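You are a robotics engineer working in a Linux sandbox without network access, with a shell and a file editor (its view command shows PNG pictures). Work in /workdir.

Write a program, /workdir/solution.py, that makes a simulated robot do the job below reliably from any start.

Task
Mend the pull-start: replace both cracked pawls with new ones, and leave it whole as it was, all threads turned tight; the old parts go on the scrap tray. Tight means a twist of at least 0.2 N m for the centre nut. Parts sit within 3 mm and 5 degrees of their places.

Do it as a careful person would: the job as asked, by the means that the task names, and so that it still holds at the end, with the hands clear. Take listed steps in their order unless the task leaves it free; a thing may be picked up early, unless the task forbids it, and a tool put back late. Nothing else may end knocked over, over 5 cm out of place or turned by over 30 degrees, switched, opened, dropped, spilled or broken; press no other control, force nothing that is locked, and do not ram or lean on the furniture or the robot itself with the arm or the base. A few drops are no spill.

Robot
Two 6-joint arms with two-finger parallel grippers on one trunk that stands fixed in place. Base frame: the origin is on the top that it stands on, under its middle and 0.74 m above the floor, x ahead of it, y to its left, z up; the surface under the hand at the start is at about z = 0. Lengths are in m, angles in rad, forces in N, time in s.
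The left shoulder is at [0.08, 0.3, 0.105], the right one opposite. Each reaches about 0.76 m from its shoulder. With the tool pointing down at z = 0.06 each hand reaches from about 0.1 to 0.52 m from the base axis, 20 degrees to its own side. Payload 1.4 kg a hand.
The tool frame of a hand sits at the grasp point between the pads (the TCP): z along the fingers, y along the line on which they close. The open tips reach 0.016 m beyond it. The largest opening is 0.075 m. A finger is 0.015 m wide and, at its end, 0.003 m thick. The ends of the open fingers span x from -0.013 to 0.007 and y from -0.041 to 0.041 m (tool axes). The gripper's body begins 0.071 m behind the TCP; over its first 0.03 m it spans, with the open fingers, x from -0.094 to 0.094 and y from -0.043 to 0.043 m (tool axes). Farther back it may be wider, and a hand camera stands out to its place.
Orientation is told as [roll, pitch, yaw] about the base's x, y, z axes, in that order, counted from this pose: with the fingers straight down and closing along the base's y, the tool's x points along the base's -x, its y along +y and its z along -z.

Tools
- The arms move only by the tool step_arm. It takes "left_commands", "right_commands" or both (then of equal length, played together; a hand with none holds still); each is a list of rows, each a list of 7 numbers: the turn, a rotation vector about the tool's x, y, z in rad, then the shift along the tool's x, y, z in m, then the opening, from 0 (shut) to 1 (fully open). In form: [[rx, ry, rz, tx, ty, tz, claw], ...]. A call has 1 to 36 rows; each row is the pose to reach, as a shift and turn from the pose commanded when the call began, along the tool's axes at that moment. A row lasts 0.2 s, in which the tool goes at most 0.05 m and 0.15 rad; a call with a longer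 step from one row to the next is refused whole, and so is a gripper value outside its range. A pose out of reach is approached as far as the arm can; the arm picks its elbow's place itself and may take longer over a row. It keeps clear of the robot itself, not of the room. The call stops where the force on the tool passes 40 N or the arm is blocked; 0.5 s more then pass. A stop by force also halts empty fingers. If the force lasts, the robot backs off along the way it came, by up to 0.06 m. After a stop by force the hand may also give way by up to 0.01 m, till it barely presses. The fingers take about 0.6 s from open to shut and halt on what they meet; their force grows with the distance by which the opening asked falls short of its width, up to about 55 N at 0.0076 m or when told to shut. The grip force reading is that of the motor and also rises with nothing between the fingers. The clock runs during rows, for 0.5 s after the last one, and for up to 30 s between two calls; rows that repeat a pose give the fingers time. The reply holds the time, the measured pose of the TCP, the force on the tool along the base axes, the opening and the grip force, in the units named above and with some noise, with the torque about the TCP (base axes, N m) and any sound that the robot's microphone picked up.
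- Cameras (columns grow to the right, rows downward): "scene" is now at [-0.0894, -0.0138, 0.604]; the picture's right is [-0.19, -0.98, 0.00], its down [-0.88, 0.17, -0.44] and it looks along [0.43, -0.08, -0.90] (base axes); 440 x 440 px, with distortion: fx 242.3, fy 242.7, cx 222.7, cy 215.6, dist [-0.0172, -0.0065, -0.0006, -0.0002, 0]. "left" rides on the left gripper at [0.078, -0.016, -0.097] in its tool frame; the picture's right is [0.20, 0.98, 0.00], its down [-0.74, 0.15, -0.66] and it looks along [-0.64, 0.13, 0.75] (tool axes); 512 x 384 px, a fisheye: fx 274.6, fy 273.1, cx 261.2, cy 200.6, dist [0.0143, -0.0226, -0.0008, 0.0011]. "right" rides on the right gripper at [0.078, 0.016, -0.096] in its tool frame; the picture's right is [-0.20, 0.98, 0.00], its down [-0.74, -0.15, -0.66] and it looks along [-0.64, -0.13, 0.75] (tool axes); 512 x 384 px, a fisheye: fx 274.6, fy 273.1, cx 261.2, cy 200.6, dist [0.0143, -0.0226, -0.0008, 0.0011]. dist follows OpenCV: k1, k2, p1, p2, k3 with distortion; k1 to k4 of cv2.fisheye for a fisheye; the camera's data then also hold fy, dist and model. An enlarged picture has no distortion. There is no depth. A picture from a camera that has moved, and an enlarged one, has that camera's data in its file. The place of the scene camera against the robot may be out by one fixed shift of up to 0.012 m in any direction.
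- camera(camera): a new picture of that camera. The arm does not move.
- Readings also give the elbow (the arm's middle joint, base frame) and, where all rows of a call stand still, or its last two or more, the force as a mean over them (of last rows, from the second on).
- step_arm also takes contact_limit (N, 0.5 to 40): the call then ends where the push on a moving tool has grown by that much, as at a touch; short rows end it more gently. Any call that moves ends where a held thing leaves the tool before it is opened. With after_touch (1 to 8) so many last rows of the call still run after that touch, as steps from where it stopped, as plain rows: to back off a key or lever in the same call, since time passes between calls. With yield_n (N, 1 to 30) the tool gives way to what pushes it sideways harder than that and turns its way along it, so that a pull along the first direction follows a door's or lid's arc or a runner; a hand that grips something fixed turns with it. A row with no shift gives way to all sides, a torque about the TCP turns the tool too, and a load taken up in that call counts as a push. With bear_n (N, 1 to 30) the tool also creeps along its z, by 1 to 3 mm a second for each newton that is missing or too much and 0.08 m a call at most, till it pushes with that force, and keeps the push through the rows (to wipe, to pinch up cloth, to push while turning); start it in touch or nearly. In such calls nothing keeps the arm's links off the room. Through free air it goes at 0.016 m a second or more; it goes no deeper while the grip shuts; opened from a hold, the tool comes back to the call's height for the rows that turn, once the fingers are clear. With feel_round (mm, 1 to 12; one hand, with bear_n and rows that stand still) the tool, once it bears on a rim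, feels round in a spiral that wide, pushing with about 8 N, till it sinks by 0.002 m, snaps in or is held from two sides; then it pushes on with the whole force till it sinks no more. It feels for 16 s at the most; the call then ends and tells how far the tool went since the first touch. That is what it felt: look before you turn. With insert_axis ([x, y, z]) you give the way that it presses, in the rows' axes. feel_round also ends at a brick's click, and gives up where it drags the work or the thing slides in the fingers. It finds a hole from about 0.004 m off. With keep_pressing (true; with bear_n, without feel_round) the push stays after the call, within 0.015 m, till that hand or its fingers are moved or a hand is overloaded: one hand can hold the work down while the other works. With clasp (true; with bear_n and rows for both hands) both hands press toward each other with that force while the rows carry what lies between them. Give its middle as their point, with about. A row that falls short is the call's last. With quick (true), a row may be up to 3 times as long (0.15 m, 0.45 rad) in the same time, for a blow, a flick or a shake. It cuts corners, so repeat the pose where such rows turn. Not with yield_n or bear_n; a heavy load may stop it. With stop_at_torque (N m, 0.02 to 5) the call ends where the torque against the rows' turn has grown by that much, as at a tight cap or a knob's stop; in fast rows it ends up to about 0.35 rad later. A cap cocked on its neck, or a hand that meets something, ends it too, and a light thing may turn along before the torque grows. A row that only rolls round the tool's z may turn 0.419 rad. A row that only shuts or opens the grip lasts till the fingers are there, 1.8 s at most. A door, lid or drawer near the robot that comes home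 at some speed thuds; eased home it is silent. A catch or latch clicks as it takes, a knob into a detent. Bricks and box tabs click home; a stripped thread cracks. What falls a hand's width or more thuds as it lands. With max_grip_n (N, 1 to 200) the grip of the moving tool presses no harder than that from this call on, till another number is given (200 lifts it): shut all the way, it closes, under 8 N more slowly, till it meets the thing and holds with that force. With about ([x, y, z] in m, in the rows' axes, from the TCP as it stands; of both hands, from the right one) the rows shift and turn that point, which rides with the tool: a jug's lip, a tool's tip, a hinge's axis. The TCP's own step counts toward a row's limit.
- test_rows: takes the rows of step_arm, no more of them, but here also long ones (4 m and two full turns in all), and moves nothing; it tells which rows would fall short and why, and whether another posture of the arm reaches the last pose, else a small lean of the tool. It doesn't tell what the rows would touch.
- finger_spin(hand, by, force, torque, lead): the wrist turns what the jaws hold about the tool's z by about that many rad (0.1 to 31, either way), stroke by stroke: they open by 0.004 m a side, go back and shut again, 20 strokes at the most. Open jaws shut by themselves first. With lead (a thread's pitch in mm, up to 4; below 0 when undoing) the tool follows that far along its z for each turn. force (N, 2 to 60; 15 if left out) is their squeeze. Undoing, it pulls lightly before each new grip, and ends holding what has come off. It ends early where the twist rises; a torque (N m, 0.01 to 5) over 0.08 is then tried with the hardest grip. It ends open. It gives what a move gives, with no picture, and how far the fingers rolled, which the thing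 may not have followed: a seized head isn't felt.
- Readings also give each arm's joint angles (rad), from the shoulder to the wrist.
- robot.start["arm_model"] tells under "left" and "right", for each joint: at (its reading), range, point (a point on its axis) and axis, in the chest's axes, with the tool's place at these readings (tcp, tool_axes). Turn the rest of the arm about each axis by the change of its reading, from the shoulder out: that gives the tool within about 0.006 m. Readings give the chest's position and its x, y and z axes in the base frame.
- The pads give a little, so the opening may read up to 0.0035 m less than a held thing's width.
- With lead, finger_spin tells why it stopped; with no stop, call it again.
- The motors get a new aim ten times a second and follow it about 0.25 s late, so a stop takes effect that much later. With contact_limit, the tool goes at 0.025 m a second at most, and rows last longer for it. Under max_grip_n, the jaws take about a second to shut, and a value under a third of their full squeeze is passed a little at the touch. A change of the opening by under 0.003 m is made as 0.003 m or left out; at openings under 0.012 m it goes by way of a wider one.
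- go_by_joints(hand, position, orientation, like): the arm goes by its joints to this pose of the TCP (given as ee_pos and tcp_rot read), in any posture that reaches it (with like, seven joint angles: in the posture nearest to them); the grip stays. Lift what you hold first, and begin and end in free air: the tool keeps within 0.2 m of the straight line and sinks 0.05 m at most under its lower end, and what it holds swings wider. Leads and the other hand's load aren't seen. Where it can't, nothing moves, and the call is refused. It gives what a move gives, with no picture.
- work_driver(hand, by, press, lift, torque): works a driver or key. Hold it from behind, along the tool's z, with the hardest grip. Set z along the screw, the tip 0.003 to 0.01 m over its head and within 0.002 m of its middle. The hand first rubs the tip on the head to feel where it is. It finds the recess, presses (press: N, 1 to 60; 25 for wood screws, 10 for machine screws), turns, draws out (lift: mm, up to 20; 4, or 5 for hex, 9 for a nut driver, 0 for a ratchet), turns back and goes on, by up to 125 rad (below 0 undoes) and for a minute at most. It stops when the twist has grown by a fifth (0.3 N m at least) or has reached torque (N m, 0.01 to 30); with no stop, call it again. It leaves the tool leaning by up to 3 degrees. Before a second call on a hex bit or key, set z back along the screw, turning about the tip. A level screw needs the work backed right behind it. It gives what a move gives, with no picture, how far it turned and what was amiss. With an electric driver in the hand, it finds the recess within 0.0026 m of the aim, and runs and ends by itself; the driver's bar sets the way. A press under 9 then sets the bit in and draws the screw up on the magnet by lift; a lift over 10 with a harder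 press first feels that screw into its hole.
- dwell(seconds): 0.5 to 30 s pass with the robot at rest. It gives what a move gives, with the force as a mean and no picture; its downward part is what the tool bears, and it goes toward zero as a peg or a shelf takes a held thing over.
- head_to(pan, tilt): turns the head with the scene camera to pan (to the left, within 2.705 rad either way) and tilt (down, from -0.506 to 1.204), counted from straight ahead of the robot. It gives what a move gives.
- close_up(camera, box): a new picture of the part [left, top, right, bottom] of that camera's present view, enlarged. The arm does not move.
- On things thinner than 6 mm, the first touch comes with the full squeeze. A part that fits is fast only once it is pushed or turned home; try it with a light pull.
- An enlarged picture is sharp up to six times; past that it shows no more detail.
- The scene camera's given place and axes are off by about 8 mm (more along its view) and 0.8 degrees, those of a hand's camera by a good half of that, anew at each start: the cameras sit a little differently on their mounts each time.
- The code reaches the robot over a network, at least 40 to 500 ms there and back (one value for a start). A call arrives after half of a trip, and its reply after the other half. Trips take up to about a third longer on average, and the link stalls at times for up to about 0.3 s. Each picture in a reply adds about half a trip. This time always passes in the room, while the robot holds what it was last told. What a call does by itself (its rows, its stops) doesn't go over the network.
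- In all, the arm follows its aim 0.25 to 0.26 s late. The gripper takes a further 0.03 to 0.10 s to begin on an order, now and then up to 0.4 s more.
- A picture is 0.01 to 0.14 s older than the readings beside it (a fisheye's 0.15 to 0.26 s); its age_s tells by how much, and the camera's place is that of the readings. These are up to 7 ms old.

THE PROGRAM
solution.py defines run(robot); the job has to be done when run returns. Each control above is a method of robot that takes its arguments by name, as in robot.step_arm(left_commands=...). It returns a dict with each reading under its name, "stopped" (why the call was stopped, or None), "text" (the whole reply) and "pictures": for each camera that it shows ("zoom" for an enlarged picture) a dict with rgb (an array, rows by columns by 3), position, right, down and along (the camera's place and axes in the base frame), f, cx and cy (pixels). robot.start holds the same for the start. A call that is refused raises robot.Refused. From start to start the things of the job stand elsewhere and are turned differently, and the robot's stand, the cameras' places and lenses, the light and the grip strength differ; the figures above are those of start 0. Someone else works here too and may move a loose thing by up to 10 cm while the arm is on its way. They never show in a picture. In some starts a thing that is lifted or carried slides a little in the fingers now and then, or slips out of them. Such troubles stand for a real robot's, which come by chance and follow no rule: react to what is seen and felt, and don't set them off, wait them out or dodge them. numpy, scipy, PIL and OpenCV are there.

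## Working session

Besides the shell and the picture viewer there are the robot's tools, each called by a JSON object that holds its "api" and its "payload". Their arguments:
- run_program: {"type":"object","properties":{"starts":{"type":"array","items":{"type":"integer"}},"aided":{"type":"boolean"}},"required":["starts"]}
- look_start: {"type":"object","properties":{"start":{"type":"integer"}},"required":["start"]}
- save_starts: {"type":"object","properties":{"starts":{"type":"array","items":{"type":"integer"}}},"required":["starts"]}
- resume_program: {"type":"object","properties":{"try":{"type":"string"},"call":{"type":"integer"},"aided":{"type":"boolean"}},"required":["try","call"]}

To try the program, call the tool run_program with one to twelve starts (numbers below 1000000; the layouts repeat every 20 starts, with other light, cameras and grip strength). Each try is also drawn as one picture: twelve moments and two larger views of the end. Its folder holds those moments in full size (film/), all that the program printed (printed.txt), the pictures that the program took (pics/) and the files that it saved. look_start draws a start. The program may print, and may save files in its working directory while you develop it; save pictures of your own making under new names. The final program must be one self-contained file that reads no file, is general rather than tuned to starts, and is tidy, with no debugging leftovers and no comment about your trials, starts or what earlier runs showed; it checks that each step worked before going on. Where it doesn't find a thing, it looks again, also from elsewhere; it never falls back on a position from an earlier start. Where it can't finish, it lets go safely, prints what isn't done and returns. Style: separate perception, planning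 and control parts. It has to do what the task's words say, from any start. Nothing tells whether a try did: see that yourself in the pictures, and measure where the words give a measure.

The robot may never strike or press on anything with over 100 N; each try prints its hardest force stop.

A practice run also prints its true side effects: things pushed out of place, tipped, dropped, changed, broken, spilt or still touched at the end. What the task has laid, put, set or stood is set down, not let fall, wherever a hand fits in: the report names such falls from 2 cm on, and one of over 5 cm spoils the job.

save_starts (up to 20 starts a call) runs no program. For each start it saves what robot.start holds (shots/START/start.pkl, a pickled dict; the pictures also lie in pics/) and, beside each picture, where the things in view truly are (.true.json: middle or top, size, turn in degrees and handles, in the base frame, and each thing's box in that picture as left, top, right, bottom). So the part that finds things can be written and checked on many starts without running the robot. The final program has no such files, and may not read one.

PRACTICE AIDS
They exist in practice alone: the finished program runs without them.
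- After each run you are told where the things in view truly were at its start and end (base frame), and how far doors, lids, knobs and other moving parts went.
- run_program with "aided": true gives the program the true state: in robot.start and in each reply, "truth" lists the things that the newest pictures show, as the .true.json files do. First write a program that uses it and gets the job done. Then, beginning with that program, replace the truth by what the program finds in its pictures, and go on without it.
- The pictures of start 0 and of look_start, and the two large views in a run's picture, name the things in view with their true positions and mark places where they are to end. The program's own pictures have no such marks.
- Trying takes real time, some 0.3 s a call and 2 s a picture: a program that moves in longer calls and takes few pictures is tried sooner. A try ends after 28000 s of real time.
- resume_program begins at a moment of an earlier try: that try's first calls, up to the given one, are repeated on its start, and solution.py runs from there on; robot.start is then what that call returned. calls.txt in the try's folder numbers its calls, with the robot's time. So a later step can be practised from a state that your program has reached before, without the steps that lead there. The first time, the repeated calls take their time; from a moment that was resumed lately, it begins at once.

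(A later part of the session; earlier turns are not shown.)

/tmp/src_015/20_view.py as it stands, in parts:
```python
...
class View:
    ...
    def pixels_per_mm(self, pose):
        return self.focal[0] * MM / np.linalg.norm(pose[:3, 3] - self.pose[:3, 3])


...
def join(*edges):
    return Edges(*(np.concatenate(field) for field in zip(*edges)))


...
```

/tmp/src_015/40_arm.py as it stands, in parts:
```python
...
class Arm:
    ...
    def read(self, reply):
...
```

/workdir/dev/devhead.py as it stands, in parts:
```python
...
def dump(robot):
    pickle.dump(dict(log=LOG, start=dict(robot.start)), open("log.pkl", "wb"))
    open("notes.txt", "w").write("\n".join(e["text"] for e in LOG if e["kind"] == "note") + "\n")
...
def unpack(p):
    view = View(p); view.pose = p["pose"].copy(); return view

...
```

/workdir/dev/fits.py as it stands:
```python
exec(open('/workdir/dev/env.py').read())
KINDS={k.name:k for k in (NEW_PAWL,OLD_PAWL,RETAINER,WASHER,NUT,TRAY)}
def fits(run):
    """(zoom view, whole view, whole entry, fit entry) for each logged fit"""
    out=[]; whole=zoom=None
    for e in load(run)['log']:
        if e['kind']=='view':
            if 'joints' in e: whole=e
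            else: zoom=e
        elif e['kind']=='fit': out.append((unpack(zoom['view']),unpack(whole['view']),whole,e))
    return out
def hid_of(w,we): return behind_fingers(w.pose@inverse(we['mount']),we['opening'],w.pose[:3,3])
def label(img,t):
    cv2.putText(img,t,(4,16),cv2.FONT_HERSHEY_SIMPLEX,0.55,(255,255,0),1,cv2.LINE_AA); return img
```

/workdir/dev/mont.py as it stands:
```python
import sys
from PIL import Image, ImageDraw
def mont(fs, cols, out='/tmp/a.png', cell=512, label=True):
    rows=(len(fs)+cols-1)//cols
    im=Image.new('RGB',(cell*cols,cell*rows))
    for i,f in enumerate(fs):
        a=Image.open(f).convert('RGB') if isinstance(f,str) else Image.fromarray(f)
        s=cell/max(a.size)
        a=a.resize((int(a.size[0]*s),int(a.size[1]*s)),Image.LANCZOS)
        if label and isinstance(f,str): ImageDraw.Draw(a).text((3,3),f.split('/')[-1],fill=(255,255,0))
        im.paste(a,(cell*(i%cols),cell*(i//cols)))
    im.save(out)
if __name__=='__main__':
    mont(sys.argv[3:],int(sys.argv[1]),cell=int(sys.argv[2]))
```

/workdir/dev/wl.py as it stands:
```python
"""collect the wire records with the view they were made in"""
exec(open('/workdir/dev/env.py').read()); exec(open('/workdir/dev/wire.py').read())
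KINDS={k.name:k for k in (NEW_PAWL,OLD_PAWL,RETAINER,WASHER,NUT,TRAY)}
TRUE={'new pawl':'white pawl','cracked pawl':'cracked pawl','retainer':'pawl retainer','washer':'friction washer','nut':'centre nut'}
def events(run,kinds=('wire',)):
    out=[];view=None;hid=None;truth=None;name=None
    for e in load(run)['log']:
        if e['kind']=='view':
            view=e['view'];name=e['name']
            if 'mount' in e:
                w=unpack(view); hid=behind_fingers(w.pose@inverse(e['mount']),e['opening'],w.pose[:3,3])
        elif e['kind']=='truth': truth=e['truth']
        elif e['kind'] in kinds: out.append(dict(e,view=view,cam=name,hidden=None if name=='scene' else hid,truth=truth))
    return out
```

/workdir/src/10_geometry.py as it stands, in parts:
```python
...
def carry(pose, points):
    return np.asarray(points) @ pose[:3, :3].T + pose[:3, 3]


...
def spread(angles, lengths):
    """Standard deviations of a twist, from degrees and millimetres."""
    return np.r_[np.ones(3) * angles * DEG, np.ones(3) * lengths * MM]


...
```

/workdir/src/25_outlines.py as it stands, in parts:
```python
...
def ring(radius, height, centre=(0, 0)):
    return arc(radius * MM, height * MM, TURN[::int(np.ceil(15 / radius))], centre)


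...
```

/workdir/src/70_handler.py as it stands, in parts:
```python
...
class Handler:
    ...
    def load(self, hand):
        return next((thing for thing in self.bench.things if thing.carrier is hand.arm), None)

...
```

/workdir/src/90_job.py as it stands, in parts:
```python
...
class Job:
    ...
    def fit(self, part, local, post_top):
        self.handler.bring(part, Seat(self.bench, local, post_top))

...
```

View /workdir/runs/016_start127/film.png

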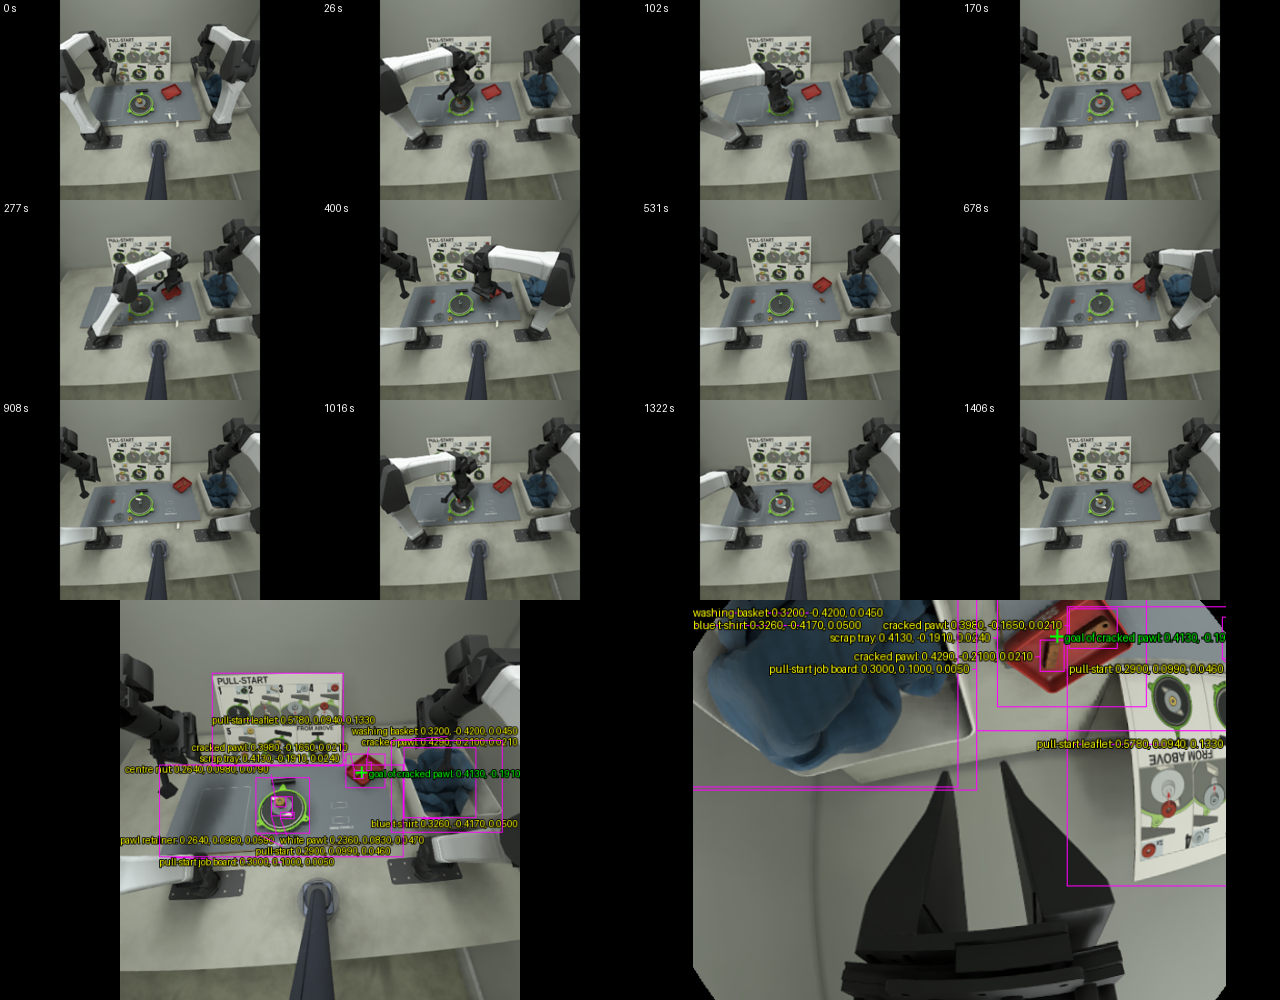

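```bash
cd /workdir; cat src/25_outlines.py
```

```text
# ---------------------------------------------------------------------------------------------
# Perception: the shapes of the things.  Heights of the housing count from the table.
# ---------------------------------------------------------------------------------------------

BOARD_TOP, REEL_TOP, PIN_TOP, STUD_TOP = 11 * MM, 41 * MM, 52 * MM, 82 * MM
TIP = 16 * MM                      # how far the fingers reach beyond the tool point
FULL_OPENING = 75 * MM
TURN = np.arange(0, 360, 3) * DEG


class Rim(Outline):
    """The green rim of the housing with its three lugs."""
    shade = "green"
    height, inner, outer, reel = 34 * MM, 70.06 * MM, 76 * MM, 64 * MM

    def __init__(self):
        between_lugs = np.abs(wrap(3 * TURN)) > 45 * DEG
        outside, holes = [arc(self.outer, self.height, TURN[between_lugs])], []
        for number, angle in enumerate(np.array([0, 120, 240]) * DEG):
            way = np.array([np.cos(angle), np.sin(angle)])
            around = np.arange(-80, 81, 10) * DEG
            if number == 0:                    # the rope's guide stands out beyond this lug
                around = around[np.abs(around) > 65 * DEG]
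            outside.append(arc(9.94 * MM, self.height, angle + around, 82.2 * MM * way))
            holes.append(arc(2.9 * MM, self.height, TURN[::8], 84.3 * MM * way, sense=-1))
        self.inside = arc(self.inner, 34.85 * MM, TURN, sense=-1)
        self.outside, self.holes = join(*outside), join(*holes)

    def edges(self, eye):
        edges = join(self.inside, only(self.outside, facing(self.outside, eye) < 0),
                     only(self.holes, facing(self.holes, eye) > 0))
        sight = eye - edges.points
        over_reel = edges.points + sight * (REEL_TOP - edges.points[:, 2:]) / sight[:, 2:]
        return only(edges, np.linalg.norm(over_reel[:, :2], axis=1) > self.reel)


class Fingers(Outline):
    """The ends of the two dark fingers, in the tool's axes."""
    shade = "light"
    faintest = 2.0
    # Corners of one finger: x, y beyond its pad, z.
    far_edge = np.array([[-6.4, 0, 14.35], [-18.7, 0.07, 1.2], [-31.2, 0.9, -12.6]]) * MM
    back = np.array([[5.3, 2.87, 14.8], [5.2, 5.65, -0.3], [5.1, 7.5, -10.3]]) * MM
    point = np.array([[4.4, 0.9, 16], [4.4, 1.9, 16]]) * MM

    def __init__(self, opening):
        lines = []
        for side in (-1, 1):
            far, back, point = ((corners + [0, opening / 2, 0]) * [1, side, 1]
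                                for corners in (self.far_edge, self.back, self.point))
            lines += [line(*far[:2], (0, -side, 0), 12, -1), line(*far[1:], (0, -side, 0), 8, -1),
                      line(*back[:2], (0, side, 0), 12, -1), line(*back[1:], (0, side, 0), 6, -1),
                      line(*point, UP, 8, -1)]
        self.lines = join(*lines)

    def edges(self, eye):
        return self.lines


def behind_fingers(tool, opening, eye):
    """A test for points that the fingers may hide from the eye."""
    to_tool = inverse(tool)
    eye = carry(to_tool, eye)

    def hidden(points):
        points = carry(to_tool, points)
        x, y, z = np.moveaxis(points[:, None] + np.linspace(0.01, 0.7, 90)[:, None]
                              * (eye - points)[:, None], -1, 0)
        rise = TIP - z
        depth = np.abs(y) - opening / 2
        thickness = np.maximum(3.5 * MM + 0.19 * rise, 0.42 * rise - 2 * MM)
        inside = ((rise > -0.7 * MM) & (depth > -0.5 * MM) & (depth < thickness + 0.7 * MM)
                  & (x < 6.5 * MM + 0.07 * rise) & (x > -7.5 * MM - 0.95 * rise))
        body = (z < -55 * MM) & (x < 20 * MM)
        return (inside | body).any(1)
    return hidden


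def behind_rim(housing, eye, hidden):
    """Widens such a test to the points beside the housing that its rim hides."""
    def test(points):
        sight = eye - points
        crossing = points + sight * (Rim.height - points[:, 2:]) / sight[:, 2:]
        covered = np.linalg.norm(crossing[:, :2] - housing[:2, 3], axis=1) < Rim.outer + MM
        return hidden(points) | covered & (points[:, 2] < Rim.height)
    return test


class Prism(Outline):
    """A low body with upright, bevelled walls, known by its silhouette and its tint.

    Sizes are given in millimetres.  The silhouette repeats after a turn of period.
    """

    def __init__(self, contour, foot, top, bevel, period, shade, tint, roughness=0.4, taper=0):
        self.contour, self.period, self.shade, self.tint = contour, period, shade, tint
        self.insets = np.array([bevel + taper, taper, 0, bevel]) * MM
        self.levels = np.array([foot, foot + bevel, top - bevel, top]) * MM
        self.roughness = roughness
        self.radius = np.linalg.norm(contour.points, axis=1).max()
        self.middle = UP * self.levels.mean()
        self.corners = np.vstack([contour.points, contour.points + UP * top * MM])
        self.face = 0.7 * contour.points + UP * top * MM

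    def edges(self, eye):
        points, outward = self.contour.points, self.contour.outward
        towards = eye - points
        corner = np.argmin(np.outer(towards[:, 2], self.insets)
                           + np.outer(np.sum(towards * outward, -1), self.levels), axis=1)
        return self.contour._replace(points=points - self.insets[corner, None] * outward
                                     + self.levels[corner, None] * UP)

    def search(self, view, near, radius, hidden=None):
        """Likely poses within radius of a pose, at its height and tilt, the best first."""
        step = max(0.7 * MM, radius / 100)
        cells = int((radius + self.radius) / step) + 2
        axis = np.arange(-cells, cells + 1) * step
        x, y, z = carry(near, self.middle)
        grid = np.stack(np.meshgrid(x + axis, y + axis, z), -1)[:, :, 0]
        power = 2 if self.shade == "colour" else 1
        field = self._slopes(view, grid, step) ** power
        turns = np.arange(-self.period / 2, self.period / 2, 10 * DEG) if self.period else [0]
        poses = [near @ turn(UP * angle) for angle in turns]
        scores = [signal.correlate(field, self._stencil(view, pose, step, power, hidden), "same", "fft").real
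                  for pose in poses]
        inside = np.abs(axis) <= radius
        best = np.max(scores, 0) * inside * inside[:, None]
        highest = ndimage.maximum_filter(best, int(self.radius / step / 2) * 2 + 1)
        peaks = sorted(map(tuple, np.argwhere((best == highest) & (best > 0.15))), key=lambda peak: -best[peak])
        return [shift(axis[column], axis[row]) @ poses[np.argmax([score[row, column] for score in scores])]
                for row, column in peaks[:5]]

    def _slopes(self, view, grid, step):
        """The way in which the shade falls over a level grid, as complex numbers of up to unit size."""
        pixels = view.pixels(grid)
        blur = max(0.5, 0.5 * step / MM * view.pixels_per_mm(shift(*grid.mean((0, 1)))))
        image = sample(view.blurred("light" if self.shade == "colour" else self.shade, blur), pixels)
        field = -(cv2.Sobel(image, -1, 1, 0) + 1j * cv2.Sobel(image, -1, 0, 1)) / 8
        return field / (np.abs(field) + 0.7 * self.faintest) * view.shows(pixels)

    def _stencil(self, view, pose, step, power, hidden):
        """The silhouette's outward directions, laid out on such a grid."""
        edges = self.edges(carry(inverse(pose), view.pose[:3, 3]))
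        if hidden is not None:
            edges = only(edges, ~hidden(carry(pose, edges.points)))
        middle = carry(pose, self.middle)
        places = view.on_level(view.pixels(edges.points, pose), middle[2]) - middle
        half = int(np.abs(places[:, :2]).max(initial=step) / step) + 1
        stencil = np.zeros((2 * half + 1,) * 2, complex)
        columns, rows = np.round(places[:, :2] / step).astype(int).T + half
        weights = edges.sense if power == 1 else np.ones(len(places))
        np.add.at(stencil, (rows, columns), weights * (edges.outward @ pose[:2, :3].T @ [1, 1j]) ** power)
        return stencil / max(np.abs(weights).sum(), 20)

    def match(self, view, pose, doubt, expected=None, hidden=None, first_reach=1.6):
        """A fit whose support is nil unless enough of the thing shows and its tint is right."""
        reaches = np.geomspace(max(first_reach, 2 * self.roughness), self.roughness, 5)
        reaches = np.maximum(reaches * view.pixels_per_mm(pose), np.linspace(3, 1.5, 5))
        fit = self.fit(view, pose, doubt, reaches, expected, hidden)
        face = carry(fit.pose, self.face)
        face = face[view.shows(view.pixels(face)) & (True if hidden is None else ~hidden(face))]
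        if len(fit.pixels) < 0.25 * len(self.contour.points) or len(face) < 5:
            return fit._replace(support=0.0)
        r, g, b = np.median(sample(view.rgb, view.pixels(face)[None])[0], 0) + 1
        record("tint", shade=self.shade, rgb=(r, g, b), support=fit.support)  # DEV
        return fit if self.tint(g / r, b / r) else fit._replace(support=0.0)


class Pawl(Prism):
    """A pawl: its top face with the hole, and the foot of the walls that are turned to the eye."""

    def __init__(self, shade, tint, roughness):
        super().__init__(PAWL_CONTOUR, 0, 12, 0.85, 360 * DEG, shade, tint, roughness)
        self.hole = arc(2.75 * MM, 11.55 * MM, TURN[::5], PAWL_HOLE[:2], sense=-1)

    def edges(self, eye):
        silhouette = super().edges(eye)
        top = np.where(silhouette.points[:, 2:] > self.middle[2], silhouette.points,
                       self.contour.points + UP * self.levels[2])
        foot = only(silhouette, facing(silhouette, eye) > 0.12)
        return join(silhouette._replace(points=top), foot._replace(sense=0 * foot.sense), self.hole)


class Wire(Prism):
    """A prism in any attitude: all of its edges that are in sight, and a ring on its foot or top."""
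    faintest, ample = 2.0, 4.0

    def __init__(self, prism, rings):
        inset = prism.insets[-1] / 3
        contour = prism.contour._replace(points=prism.contour.points - inset * prism.contour.outward)
        super().__init__(contour, *(prism.levels[[0, -1]] + [inset, -inset]) / MM, 0, prism.period, "colour",
                         prism.tint, 1.0)
        self.rings, self.face = rings, 0.7 * contour.points + self.middle
        self.stout = np.ptp(self.levels) > 3 * MM
        self.sure = 0.7 if self.stout else 0.6         # the least support that is believed
        self.bent = np.sum(contour.outward * np.roll(contour.outward, 1, 0), -1) < np.cos(25 * DEG)

    def edges(self, eye):
        contour, (foot, top) = self.contour, self.levels[[0, -1]]
        shown, edges = facing(contour, eye - self.middle) > 0, []
        for level, way, ring in zip((foot, top), (-1, 1), self.rings):
            face_on = way * unit(eye - level * UP)[2]
            edges.append(only(contour._replace(points=contour.points + level * UP), shown | (face_on > 0)))
            edges += [ring] * int(face_on > 0.3)
        flanks = (shown != np.roll(shown, 1)) | (shown & self.bent)
        for point, outward in zip((contour.points + np.roll(contour.points, 1, 0))[flanks] / 2, contour.outward[flanks]):
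            edges.append(line(point + foot * UP, point + top * UP, outward, int((top - foot) / MM)))
        edges = join(*edges)
        return edges._replace(sense=0 * edges.sense)

    def attitudes(self, sight, yaw):
        """The turns with which a thing rests on a face or its edge, and those with which it may lean."""
        def tilted(tilts, step):
            return [turn(UP * way) @ turn(ACROSS * tilt * DEG) for tilt in tilts for way in TURN[::step]]

        if not self.period:
            overturned = [turn(ALONG * np.pi)] + tilted([90], 5) if self.stout else []
            return [np.eye(4)] + overturned, tilted([15, 35, 55, 75], 10)
        rolled = [turn(UP * way) @ turn(ALONG * roll) for way in (yaw, yaw + np.pi) for roll in TURN[::15]]
        level_axis = unit(np.cross(sight, carry(turn(UP * yaw), ALONG)))
        return rolled[::2], [turn(level_axis * pitch * DEG) @ turned
                             for pitch in range(-54, 55, 18) for turned in rolled]

    def find(self, view, guess, hidden=None):
        """Of the attitudes that look roughly like the guess, the one that explains the most edges."""
        scale, middle = view.pixels_per_mm(guess), carry(guess, self.middle)
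        reach = max(7, 0.45 * self.radius / MM) * scale

        def merit(fit):
            if not fit.support or np.linalg.eigvalsh(np.cov(fit.pixels.T))[0] < (2.5 * scale) ** 2:
                return 0.0             # a thing seen edge on cannot be told from any straight edge
            return len({tuple(cell) for cell in np.round(fit.pixels / scale)}) * fit.support

        def leaning_merit(fit):
            return merit(fit) * (0.83 if self.period else 0.9 - 0.25 * np.sin(tilt_of(fit.pose)) ** 2)

        def best_of(turns, tilt, worth):
            fits = []
            for turned in turns:
                start = shift(*middle) @ turned @ shift(*-self.middle)
                doubt = spread(np.hypot(tilt, 10 * turned[2, :3]) * [1, 1, 1 if self.period else 0.01], 6)
                for pose in (start, self.slide(view, start, reach, hidden, grain=10)):
                    fits.append((self.match(view, pose, doubt, hidden=hidden, first_reach=2.5), doubt))
            fits.sort(key=lambda pair: -worth(pair[0]))
            return max((self.match(view, fit.pose, doubt, hidden=hidden) for fit, doubt in fits[:7]), key=worth)

        resting, leaning = self.attitudes(middle - view.pose[:3, 3], yaw_of(guess))
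        resting, leaning = best_of(resting, 0.2, merit), best_of(leaning + [pose_of(guess[:3, :3])], 10, leaning_merit)
        note("      merits", round(merit(resting)), round(leaning_merit(leaning)))  # DEV
        best = leaning if leaning_merit(leaning) > merit(resting) else resting
        return best if merit(best) else best._replace(support=0.0)


def polygon(corners, spacing):
    """The straight edges through corners that run counterclockwise round a thing, in millimetres."""
    corners = np.c_[corners, np.zeros(len(corners))] * MM
    return join(*(line(start, end, np.cross(end - start, UP),
                       max(2, int(np.linalg.norm(end - start) / MM / spacing)))
                  for start, end in zip(corners, corners[1:])))


def disc(radius, sense=1):
    return arc(radius * MM, 0, TURN, sense=sense)


def ring(radius, height, centre=(0, 0)):
    return arc(radius * MM, height * MM, TURN[::int(np.ceil(15 / radius))], centre)


RIM = Rim()
PAWL_HOLE = np.array([-14 * MM, 0, 0])
PAWL_CONTOUR = join(arc(6.5 * MM, 0, np.arange(94, 270, 7.5) * DEG, PAWL_HOLE[:2]),
                    polygon([(-14, -6.5), (18.5, -6.5), (20.5, -3.5), (12.6, 6.5), (-14, 6.5)], 0.9))
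TRAY_CONTOUR = polygon([(-54.5, -45.5), (54.5, -45.5), (60.5, -39.5), (60.5, 39.5), (54.5, 45.5),
                        (-54.5, 45.5), (-60.5, 39.5), (-60.5, -39.5), (-54.5, -45.5)], 3)


class Kind:
    """A kind of thing: how it looks and how it is gripped.  Sizes are given in millimetres.

    The fingertips go to the height tips of a part that lies level.  A hub (radius, top) may stand
    out of it.  Rolled over by same_after, it serves as well as before.
    """

    def __init__(self, name, outline, rings=None, width=0, tips=0, hub=None, same_after=360 * DEG):
        self.name, self.outline, self.same_after = name, outline, same_after
        self.wire = rings and Wire(outline, rings)
        self.width, self.grip = width * MM, UP * tips * MM
        self.hub = hub and [size * MM for size in hub]
        self.core = UP * 0.75 * self.hub[1] if hub else outline.middle


PAWL_RINGS = [ring(2.75, height, PAWL_HOLE[:2]) for height in (0.45, 11.55)]
NEW_PAWL = Kind("new pawl", Pawl("light", lambda g, b: g > 0.85 and b > 0.65, 0.4), PAWL_RINGS, 13, 4)
OLD_PAWL = Kind("cracked pawl", Pawl("brown", lambda g, b: 0.5 < g < 0.9 and b < 0.65, 0.6), PAWL_RINGS, 13, 4,
                same_after=90 * DEG)
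RETAINER = Kind("retainer", Prism(disc(32, 0), 1.2, 1.2, 0, 0, "colour", lambda g, b: g > 0.8 and b > 0.65, 0.6),
                [ring(4.5, 0), join(ring(11.7, 12), ring(4.5, 12))], 24, 4.5, hub=(12, 12))
WASHER = Kind("washer", Prism(disc(14), 0, 7, 0.8, 0, "red", lambda g, b: g < 0.6),
              [ring(4.6, 0.3), ring(4.6, 6.7)], 28, 1.5, same_after=180 * DEG)
NUT = Kind("nut", Prism(disc(14), 4, 14, 0.6, 0, "brass", lambda g, b: g > 0.62 and b < 0.7 * g, 0.8),
           [ring(8, 0), ring(4.2, 14)], 28, 3.5)
TRAY = Kind("scrap tray", Prism(TRAY_CONTOUR, 3, 25.5, 1.5, 180 * DEG, "ruddy", lambda g, b: g < 0.6, 2, taper=3))
```

```bash
cd /workdir; cat dev/env.py dev/wire.py | head -80; python3 - <<'E'
exec(open('/workdir/dev/wl.py').read())
ims=[]
for run in ('016_start127','016_start121','016_start136','016_start122'):
    ev=[e for e in events(run,('fit',)) if e['name']=='nut' and e['what'] in ('locate','held')]
    for e in ev[:4]:
        t=[t for t in e['truth'] if t['name']=='centre nut']
        print(run,e['what'],round(e['support'],2),np.round(e['pose'][:3,3]*1000,1),t[0]['tilt'] if t else None, t[0]['centre'] if t else None)
        ims.append(unpack(e['view']).rgb.astype(np.uint8))
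mont(ims,4,cell=300)
E
```

```text
import sys,glob; sys.path.insert(0,'/workdir/dev')
import build
exec(compile(build.source(),'src','exec'))
from mont import mont
def load(run):
    return pickle.load(open(sorted(glob.glob(f'/workdir/runs/{run}*/log.pkl'))[-1],'rb'))
class Fake:
    def __init__(s,start): s.start=start
def overlay(view,outline,pose,hidden=None,gamma=0.7,scale=1,img=None,col=(255,0,255)):
    if img is None: img=cv2.resize((255*(view.rgb/255)**gamma).astype(np.uint8),None,fx=scale,fy=scale,interpolation=cv2.INTER_CUBIC)
    e=outline.visible(view,pose,hidden)
    for p in view.pixels(e.points,pose): cv2.circle(img,tuple(int(round(v*16)) for v in (p+.5)*scale-.5),10,col,-1,cv2.LINE_AA,4)
    return img
def rectify(view,pose,xs,ys,res=0.1e-3,gamma=0.7,grid=None):
    X,Y=np.meshgrid(np.arange(xs[0],xs[1],res),np.arange(ys[1],ys[0],-res))
    P=view.pixels(np.stack([X,Y,0*X],-1),pose).astype(np.float32)
    img=cv2.remap((255*(view.rgb/255)**gamma).astype(np.uint8),P[...,0],P[...,1],cv2.INTER_CUBIC)
    if grid:
        for gx in np.arange(np.ceil(xs[0]/grid)*grid,xs[1],grid):
            for gy in np.arange(np.ceil(ys[0]/grid)*grid,ys[1],grid):
                cv2.circle(img,(int(round((gx-xs[0])/res)),int(round((ys[1]-gy)/res))),2 if abs(gx)>1e-9 and abs(gy)>1e-9 else 3,(0,255,255),-1)
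    return img
def views(run):
    return [(unpack(e['view']),e) for e in load(run)['log'] if e['kind']=='view']
exec(open('/workdir/dev/fits.py').read())
def cropfit(v,wire,fit,r=0.032,hidden=None,extra='',size=384):
    p=carry(fit.pose,wire.middle); c=v.pixels(p); ppm=v.pixels_per_mm(shift(*p)); s=size/(2*r/MM*ppm)
    im=cv2.resize((255*(v.rgb/255)**0.8).astype(np.uint8),None,fx=s,fy=s,interpolation=cv2.INTER_CUBIC)
    overlay(v,wire,fit.pose,hidden,scale=s,img=im)
    for q in fit.pixels: cv2.circle(im,tuple(int(round(x*16)) for x in (q+.5)*s-.5),14,(0,255,0),-1,cv2.LINE_AA,4)
    return label(cv2.getRectSubPix(im,(size,size),tuple(map(float,(c+.5)*s))),f'{fit.support:.2f} n{len(fit.pixels)} t{tilt_of(fit.pose)/DEG:.0f} p{np.arcsin(fit.pose[2,0])/DEG:.0f} z{p[2]/MM:.0f} {extra}')
016_start127 locate 1.0 [170.7 165.    6.9] 180 [0.18, 0.165, 0.018]
016_start127 held 1.0 [255.6  97.6  86.3] 179 [0.264, 0.099, 0.098]
016_start127 locate 0.99 [255.1  98.2  67.9] 180 [0.263, 0.099, 0.079]
016_start127 locate 0.98 [255.1  98.1  67.7] 180 [0.263, 0.099, 0.079]
016_start121 locate 0.95 [269.3 181.3   6.7] 180 [0.268, 0.19, 0.018]
016_start121 locate 0.98 [267.7 181.    6.6] 180 [0.267, 0.19, 0.018]
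016_start121 locate 0.95 [206.7 -29.8   6.8] 180 [0.208, -0.021, 0.018]
016_start121 locate 0.99 [206.  -29.7   6.5] 180 [0.208, -0.021, 0.018]
016_start136 locate 0.99 [305.8 245.    6.9] 180 [0.295, 0.248, 0.018]
016_start136 locate 1.0 [302.6 216.2   6.5] 180 [0.292, 0.22, 0.018]
016_start136 held 1.0 [274.   94.8  87.3] 180 [0.263, 0.098, 0.098]
016_start136 locate 1.0 [274.   97.6  68. ] 180 [0.264, 0.101, 0.079]
016_start122 locate 0.99 [284.1 350.6  10.9] 0 [0.269, 0.344, 0.018]
016_start122 locate 1.0 [282.7 352.   11.2] 0 [0.269, 0.344, 0.018]
016_start122 held 1.0 [277.  157.6  85.3] 1 [0.263, 0.151, 0.093]
016_start122 locate 1.0 [277.7 157.   79.3] 0 [0.264, 0.151, 0.086]
```

View /tmp/a.png

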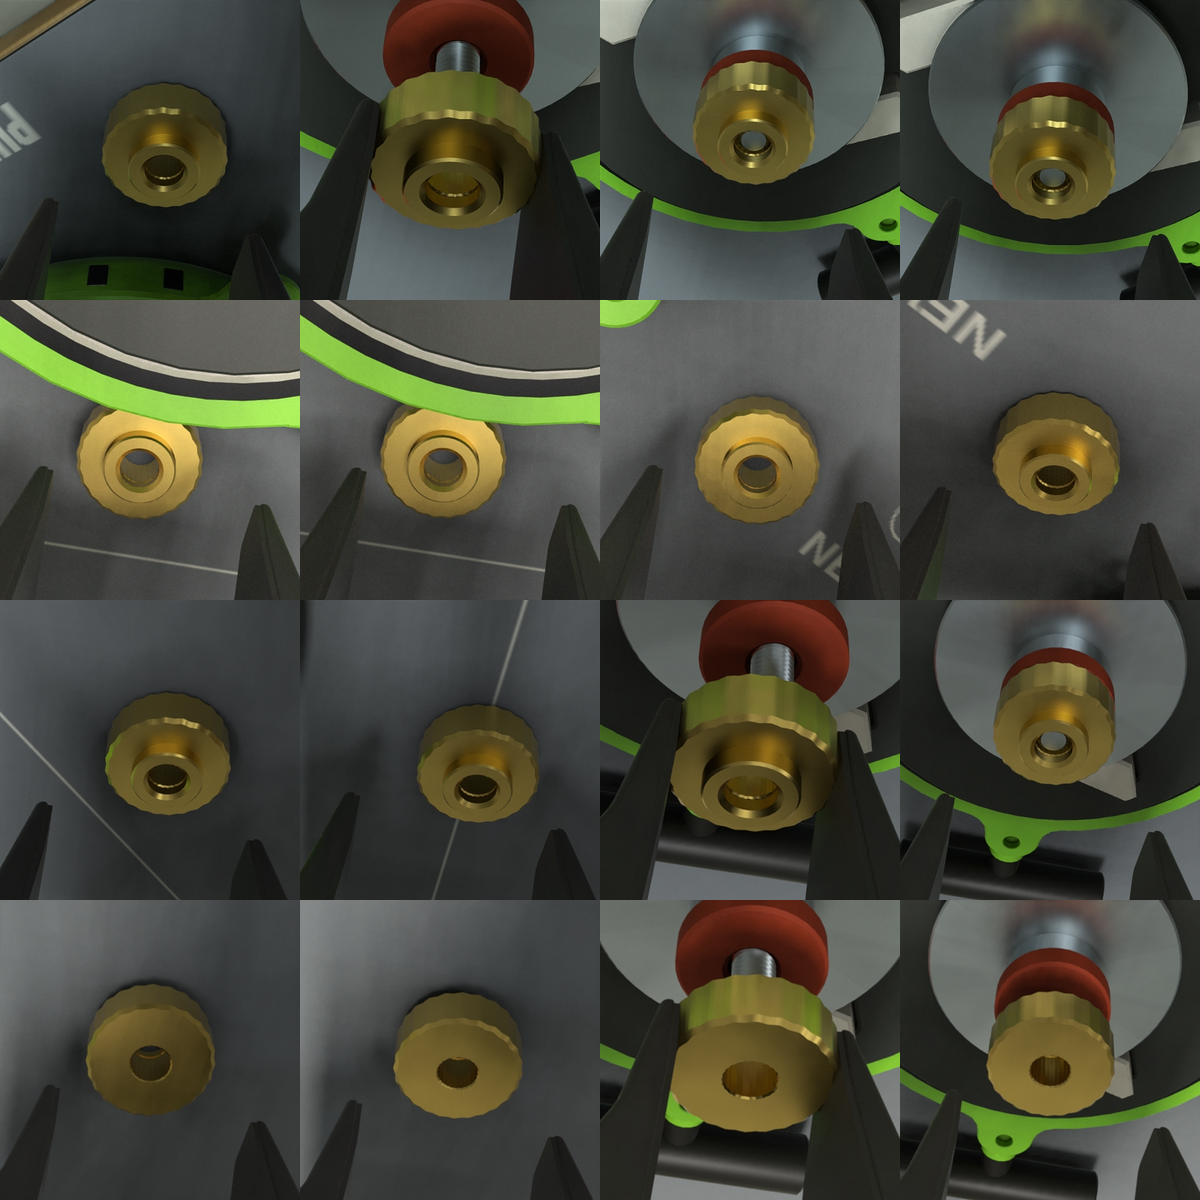

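```bash
cd /workdir; cat src/20_view.py; cat dev/ed.py
```

```text
# ---------------------------------------------------------------------------------------------
# Perception: pictures, and outlines fitted to them
# ---------------------------------------------------------------------------------------------

SHADES = {
    "green": lambda r, g, b: g - b,
    "brass": lambda r, g, b: np.min([g - b, 3 * r - 2 * g - b, 2.5 * g - r - 1.5 * b], 0).clip(0),
    "red": lambda r, g, b: r - g,
    "ruddy": lambda r, g, b: 150 * (r - g) / (r + g + 20),
    "brown": lambda r, g, b: 2 * np.minimum(r - g, g - b).clip(0),
    "light": lambda r, g, b: (r + g + b) / 3,
}


class View:
    """One picture with its lens, and the best known pose of its camera."""

    def __init__(self, picture):
        self.rgb = np.asarray(picture["rgb"], np.float32)
        self.size = np.array(self.rgb.shape[1::-1])
        self.focal = np.array([picture["f"], picture.get("fy", picture["f"])])
        self.centre = np.array([picture["cx"], picture["cy"]]) - 0.5
        self.model = picture.get("model")
        self.dist = np.array(picture.get("dist", np.zeros(5)), float)
        axes = np.array([picture["right"], picture["down"], picture["along"]]).T
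        self.told_pose = pose_of(square_up(axes), picture["position"])
        self.pose = self.told_pose
        self._shades = {"colour": self.rgb}

    def shade(self, name):
        if name not in self._shades:
            self._shades[name] = SHADES[name](*np.moveaxis(self.rgb, -1, 0))
        return self._shades[name]

    def blurred(self, name, width):
        if (name, width) not in self._shades:
            self._shades[name, width] = cv2.GaussianBlur(self.shade(name), (0, 0), width)
        return self._shades[name, width]

    def _bend(self, angle):
        return 1 + sum(k * angle ** (2 * n + 2) for n, k in enumerate(self.dist[:4]))

    def lens(self, points):
        """Pixels of points that are given in the camera's axes."""
        if self.model == "fisheye":
            off_axis = np.hypot(points[..., 0], points[..., 1]) + 1e-12
            angle = np.arctan2(off_axis, points[..., 2])
            plane = points[..., :2] * (angle * self._bend(angle) / off_axis)[..., None]
        else:
            plane = points[..., :2] / np.maximum(points[..., 2:], MM)
            if self.model == "radial":
                k1, k2, p1, p2, k3 = self.dist
                x, y = plane[..., 0], plane[..., 1]
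                r2 = x * x + y * y
                gain = 1 + r2 * (k1 + r2 * (k2 + r2 * k3))
                plane = np.stack([x * gain + 2 * p1 * x * y + p2 * (r2 + 2 * x * x),
                                  y * gain + p1 * (r2 + 2 * y * y) + 2 * p2 * x * y], -1)
        return plane * self.focal + self.centre

    def pixels(self, points, pose=np.eye(4)):
        return self.lens(carry(inverse(self.pose) @ pose, points))

    def rays(self, pixels):
        plane = (np.asarray(pixels, float) - self.centre) / self.focal
        if self.model == "fisheye":
            radius = np.linalg.norm(plane, axis=-1, keepdims=True) + 1e-12
            angle = radius
            for _ in range(8):
                angle = radius / self._bend(angle)
            rays = np.concatenate([plane * np.sin(angle) / radius, np.cos(angle)], -1)
        else:
            rays = np.concatenate([plane, np.ones_like(plane[..., :1])], -1)
            for _ in range(5):
                rays[..., :2] += plane - (self.lens(rays) - self.centre) / self.focal
        return unit(rays) @ self.pose[:3, :3].T

    def on_level(self, pixels, height):
        """The points at the given height that these pixels show."""
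        rays = self.rays(pixels)
        eye = self.pose[:3, 3]
        return eye + rays * (height - eye[2]) / np.minimum(rays[..., 2:], -0.02)

    def shows(self, pixels, margin=4):
        return np.all((pixels > margin) & (pixels < self.size - 1 - margin), axis=-1)

    def pixels_per_mm(self, pose):
        return self.focal[0] * MM / np.linalg.norm(pose[:3, 3] - self.pose[:3, 3])


def sample(image, pixels):
    grid = pixels.reshape(-1, pixels.shape[-2], 2).astype(np.float32)
    values = cv2.remap(image, grid[..., 0], grid[..., 1], cv2.INTER_LINEAR,
                       borderMode=cv2.BORDER_REPLICATE)
    return values.reshape(pixels.shape[:-1] + image.shape[2:])


# Points on a thing's edges, in its own axes.  Going outward the shade falls (sense 1), rises
# (sense -1) or changes either way (sense 0).
Edges = namedtuple("Edges", "points outward tangent sense")
# Support is the share of an outline that agrees with the picture, at these pixels.
Fit = namedtuple("Fit", "pose information support pixels", defaults=(None, None, 0.0, ()))


def join(*edges):
    return Edges(*(np.concatenate(field) for field in zip(*edges)))


def only(edges, chosen):
    return Edges(*(field[chosen] for field in edges))


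def arc(radius, height, angles, centre=(0, 0), sense=1):
    outward = np.stack([np.cos(angles), np.sin(angles), 0 * angles], -1)
    return Edges(np.r_[centre, height] + radius * outward, outward, np.cross(UP, outward),
                 np.full(len(angles), sense))


def line(start, end, outward, count, sense=1):
    start, end = np.array(start, float), np.array(end, float)
    shares = (np.arange(count)[:, None] + 0.5) / count
    return Edges(start + shares * (end - start), np.tile(unit(np.array(outward, float)), (count, 1)),
                 np.tile(unit(end - start), (count, 1)), np.full(count, sense))


def facing(edges, eye):
    """How far the wall under each edge point is turned to the eye, from -1 to 1."""
    return np.sum(unit(eye - edges.points) * edges.outward, -1)


def drawn(view, edges, pose):
    """The pixels of the edges, and their outward directions in the picture."""
    pixels = view.pixels(edges.points, pose)
    along = unit(view.pixels(edges.points + 1e-4 * edges.tangent, pose) - pixels)
    out = view.pixels(edges.points + 1e-4 * edges.outward, pose) - pixels
    normals = np.stack([along[:, 1], -along[:, 0]], -1)
    return pixels, normals * np.where(np.sum(normals * out, -1) < 0, -1, 1)[:, None]


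def signed(slopes, sense):
    """Edge strength from the slopes of a shade (or of all three colours) going outward."""
    if slopes.ndim == 3:
        return np.linalg.norm(slopes, axis=-1) / np.sqrt(3)
    return np.where(sense[:, None] == 0, np.abs(slopes), -slopes * sense[:, None])


def find_edges(image, pixels, normals, sense, reach, ample):
    """For each pixel, the offset along its normal to the nearest strong edge, and that edge's strength."""
    step = 0.5
    offsets = np.arange(-reach - 3, reach + 3.01, step)
    lines = pixels[:, None] + offsets[None, :, None] * normals[:, None]
    sideways = np.stack([-normals[:, 1], normals[:, 0]], -1)[:, None]
    profiles = sum(sample(image, lines + k * sideways) for k in (-1, 0, 1)) / 3
    slopes = ndimage.gaussian_filter1d(profiles, 1 / step, axis=1, order=1) / step
    strength, offsets = signed(slopes, sense)[:, 5:-5], offsets[5:-5]
    before, here, after = strength[:, :-2], strength[:, 1:-1], strength[:, 2:]
    peaks = np.where((here >= before) & (here >= after), here, 0)
    best = np.argmax(peaks / (1 + peaks / ample) / (1 + (offsets[1:-1] / reach) ** 2), axis=1)
    a, b, c = (field[np.arange(len(best)), best] for field in (before, peaks, after))
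    fine = np.clip(0.5 * (a - c) / np.minimum(a - 2 * b + c, -1e-6), -1, 1)
    return offsets[1:-1][best] + step * fine, b


class Outline:
    """What a kind of thing looks like: its edges as seen from an eye, and the shade they show in."""
    shade = "colour"
    faintest, ample = 3.0, np.inf      # the weakest edge that counts, and the strength that is enough

    def edges(self, eye):
        raise NotImplementedError

    def visible(self, view, pose, hidden=None):
        edges = self.edges(carry(inverse(pose), view.pose[:3, 3]))
        shown = view.shows(view.pixels(edges.points, pose))
        if hidden is not None:
            shown &= ~hidden(carry(pose, edges.points))
        return only(edges, shown)

    def scores(self, view, pose, blur, hidden=None, moves=np.zeros((1, 2))):
        """How well the edges lie on those of the blurred picture, after each of these moves in pixels."""
        edges, image = self.visible(view, pose, hidden), view.blurred(self.shade, blur)
        if len(edges.points) < 12:
            return np.zeros(len(moves))
        pixels, normals = drawn(view, edges, pose)
        places, span = pixels[:, None] + moves[None], blur * normals[:, None]
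        strength = signed(sample(image, places + span) - sample(image, places - span), edges.sense)
        return np.mean(strength / (np.abs(strength) + 4 * self.faintest), axis=0)

    def slide(self, view, pose, reach, hidden=None, grain=14):
        """Slides the outline over the picture, by up to reach pixels, to where it fits best."""
        edges = self.visible(view, pose, hidden)
        if len(edges.points) < 12:
            return pose
        step = max(1.0, reach / grain)
        steps = np.arange(-reach, reach + 0.1, step)
        moves = np.stack(np.meshgrid(steps, steps), -1).reshape(-1, 2)
        best = moves[np.argmax(self.scores(view, pose, step, hidden, moves))]
        middle = view.pixels(edges.points, pose).mean(0)
        before, after = view.rays(np.array([middle, middle + best]))
        distance = np.linalg.norm(carry(pose, edges.points).mean(0) - view.pose[:3, 3])
        return shift(*(distance * (after - before))) @ pose

    def spin(self, view, pose, reach, hidden=None):
        """Turns the outline about its axis, by up to reach, to where it fits best."""
        poses = [pose @ turn(UP * angle) for angle in np.arange(-reach, reach, 2 * DEG)]
        return max(poses, key=lambda trial: self.scores(view, trial, 2, hidden).item())

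    def fit(self, view, pose, doubt, reaches, expected=None, hidden=None, noise=0.6):
        """Refines a pose; doubt is how far it may be from the expected one, in the thing's axes."""
        expected = pose if expected is None else expected
        prior = np.diag(doubt ** -2.0)
        for reach in reaches:
            edges = self.visible(view, pose, hidden)
            if len(edges.points) < 12:
                return Fit(pose)
            pixels, normals = drawn(view, edges, pose)
            offsets, strength = find_edges(view.shade(self.shade), pixels, normals, edges.sense, reach, self.ample)
            targets = pixels + offsets[:, None] * normals
            trust = np.clip(strength / self.faintest - 0.7, 0, 1)

            def misses(trial):
                return np.sum((view.pixels(edges.points, trial) - targets) * normals, -1)

            for _ in range(4):
                miss = misses(pose)
                slopes = np.stack([misses(pose @ from_twist(nudge)) - miss
                                   for nudge in np.eye(6) * 1e-6], -1) / 1e-6
                weights = trust / (1 + (miss / (0.3 * reach)) ** 2) / max(noise, 0.2 * reach) ** 2
                information = slopes.T @ (weights[:, None] * slopes)
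                pull = slopes.T @ (weights * miss) + prior @ to_twist(inverse(expected) @ pose)
                pose = pose @ from_twist(-np.linalg.solve(information + prior, pull))
        agree = (np.abs(misses(pose)) < 0.5 * reach) & (trust > 0.3)
        return Fit(pose, information, agree.mean(), targets[agree])
def ed(name,*pairs):
    import glob
    p=glob.glob(f'/workdir/src/{name}*')[0]; s=open(p).read()
    for a,b in zip(pairs[::2],pairs[1::2]):
        assert s.count(a)==1,(p,s.count(a),a)
        s=s.replace(a,b)
    open(p,'w').write(s)
def between(name,start,end,new):
    import glob
    p=glob.glob(f'/workdir/src/{name}*')[0]; s=open(p).read()
    assert s.count(start)==1,(p,s.count(start),start)
    i=s.index(start); j=s.index(end,i+len(start)) if end else len(s)
    open(p,'w').write(s[:i]+new+s[j:])
```

```bash
cd /workdir; cat > /tmp/col.py <<'E'
exec(open('/workdir/dev/wl.py').read())
import os
data=[]
for run in sorted(os.listdir('runs')):
    if run[:3]<'012' or not os.path.exists(f'runs/{run}/log.pkl'): continue
    try: ev=[e for e in events(run,('fit',)) if e['name']=='nut' and e['what'] in ('locate',) and e['support']>0.6]
    except Exception as x: print(run,x); continue
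    k=0
    for e in ev:
        t=[t for t in (e['truth'] or []) if t['name']=='centre nut']
        if not t: continue
        if t[0]['tilt']>150:
            k+=1
            if k>8: continue
        hid=e['hidden']
        v=unpack(e['view'])
        ring_pts=carry(e['pose'],ring(8,18).points)
        data.append((run,t[0]['tilt'],e['view'],e['pose'],e['support']))
pickle.dump(data,open('/tmp/col.pkl','wb')); print(len(data),sum(d[1]>150 for d in data),sum(10<d[1]<150 for d in data))
E
python3 /tmp/col.py
```

```text
125 24 5
```

```bash
cd /workdir; cat > /tmp/col2.py <<'E'
exec(open('/workdir/dev/wl.py').read())
data=pickle.load(open('/tmp/col.pkl','rb'))
class Collar(Outline):
    faintest, ample = 2.0, 4.0
    def __init__(s,rings): s.e=join(*rings); s.e=s.e._replace(sense=0*s.e.sense)
    def edges(s,eye): return s.e
res=[]
for run,tilt,v,pose,sup in data:
    v=unpack(v); row=[]
    ppm=v.pixels_per_mm(pose)
    for rings in ([ring(8,18)],[ring(7.8,17.7)],[ring(4.2,14)]):
        f=Collar(rings).fit(v,pose,spread(0.1,0.3),np.maximum(np.array([0.8,0.6,0.4])*ppm,1.5))
        row.append(f.support)
    res.append((tilt,run,round(sup,2),*np.round(row,2),round(ppm,1)))
res.sort()
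up=[r for r in res if r[0]<10]
for k in (3,4,5): print('upright',k,np.percentile([r[k] for r in up],[0,10,50,90,100]))
for r in sorted(up,key=lambda r:-r[4])[:6]: print(*r)
for r in res:
    if r[0]>=10: print(*r)
E
python3 /tmp/col2.py
```

```text
upright 3 [0.   0.   0.08 0.12 0.15]
upright 4 [0.   0.   0.08 0.12 0.15]
upright 5 [0.37 0.53 0.6  0.67 0.83]
0 012_start37 1.0 0.15 0.15 0.63 7.0
0 012_start22 1.0 0.07 0.13 0.53 7.2
0 014_start49 1.0 0.12 0.13 0.63 7.1
0 015_start100 0.99 0.13 0.13 0.63 7.1
0 015_start110 0.99 0.12 0.13 0.67 7.0
0 015_start113 0.98 0.13 0.13 0.47 7.1
23 015_start119 0.78 0.1 0.1 0.17 6.4
23 015_start119 0.82 0.05 0.07 0.17 6.7
23 015_start119 0.83 0.05 0.05 0.17 6.8
145 016_start127 0.62 0.12 0.1 0.43 6.9
145 016_start127 0.64 0.13 0.18 0.27 7.0
180 016_start121 0.95 0.83 0.82 0.73 6.9
180 016_start121 0.95 0.92 0.85 0.7 7.0
180 016_start121 0.98 0.95 0.92 0.8 6.9
180 016_start121 0.99 0.78 0.67 0.47 7.1
180 016_start121 1.0 0.45 0.63 0.53 6.8
180 016_start121 1.0 0.62 0.5 0.6 7.1
180 016_start121 1.0 0.65 0.6 0.63 7.1
180 016_start121 1.0 0.72 0.55 0.53 6.7
180 016_start127 0.98 0.67 0.6 0.57 6.8
180 016_start127 0.98 0.7 0.65 0.4 7.0
180 016_start127 0.98 0.7 0.68 0.47 7.0
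180 016_start127 0.98 0.73 0.65 0.43 7.0
180 016_start127 0.99 0.65 0.62 0.57 6.7
180 016_start127 0.99 0.72 0.65 0.57 6.7
180 016_start127 0.99 0.73 0.53 0.57 6.7
180 016_start127 1.0 0.75 0.67 0.47 6.9
180 016_start136 0.99 0.58 0.45 0.53 6.7
180 016_start136 0.99 0.73 0.62 0.47 7.0
180 016_start136 1.0 0.42 0.45 0.53 6.8
180 016_start136 1.0 0.63 0.53 0.5 7.1
180 016_start136 1.0 0.63 0.57 0.53 7.1
180 016_start136 1.0 0.63 0.63 0.5 6.8
180 016_start136 1.0 0.68 0.45 0.43 7.1
180 016_start136 1.0 0.73 0.57 0.47 6.8
```

```bash
cd /workdir; cat dev/build.py; python3 - <<'E'
exec(open('/workdir/dev/wl.py').read())
import os
p='runs/016_start123/pics/'
fs=sorted(f for f in os.listdir(p) if f.endswith('.png'))[-14:]
print(fs)
from PIL import Image
mont([np.array(Image.open(p+f).convert('RGB')) for f in fs if 'right' in f or f==fs[-2]],3,cell=480)
E
tail -22 runs/016_start123/calls.txt | cut -c1-150
```

```text
"""build.py [experiment.py] | build.py --final"""
import sys,glob,re
def source(dev=True,upto='99'):
    parts=[open(f).read() for f in sorted(glob.glob('/workdir/src/*.py')) if f.split('/')[-1][:2]<=upto]
    if dev: parts.insert(1,open('/workdir/dev/devhead.py').read())
    s=''.join(parts)
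    if not dev: s=''.join(l for l in s.splitlines(True) if not l.rstrip().endswith('# DEV'))
    return s
if __name__=='__main__':
    args=sys.argv[1:]
    if '--final' in args: s=source(False)
    else:
        s=source(); calls=0
        if '--resume' in args:
            i=args.index('--resume'); run,step=args[i+1],int(args[i+2]); del args[i:i+3]
            import pickle
            snap=[e for e in pickle.load(open(f'/workdir/runs/{run}/log.pkl','rb'))['log'] if e['kind']=='snapshot' and e['number']==step][0]
            s=s.replace('    job = Job(robot)\n','    job = None\n')+f"\nRESUME = ({step}, {snap['state']!r})\n"; calls=snap['call']; print('resume',run,'at call',calls)
        s+=''.join('\n\n'+open(f).read() for f in args)
        s+=f"""

_run = run
def run(robot):
    robot = Counting(robot, {calls})
    try:
        _run(robot)
    finally:
        note("== END call", robot.calls, "t", robot.t, time.strftime("%H:%M:%S"))
        dump(robot)
"""
    compile(s,'solution.py','exec'); open('/workdir/solution.py','w').write(s); print(len(s.splitlines()),'lines')
['186_left.png', '192_left.png', '193_zoom.png', '196_scene.png', '197_zoom.png', '198_right.png', '200_scene.png', '201_zoom.png', '202_right.png', '204_scene.png', '205_zoom.png', '206_right.png', '207_zoom.png', '208_right.png']
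157 302.0 s step_arm
158 303.9 s step_arm
159 305.1 s step_arm
160 306.8 s step_arm
161 307.0 s camera
162 307.3 s close_up
163 312.6 s step_arm
164 316.2 s step_arm
165 316.4 s camera
166 316.7 s close_up
167 317.0 s camera
168 319.0 s step_arm
169 319.1 s camera
170 319.4 s close_up
171 319.7 s camera
172 321.7 s step_arm
173 321.9 s camera
174 322.2 s close_up
175 322.5 s camera
176 322.8 s close_up
177 323.1 s camera
178 327.2 s step_arm
```

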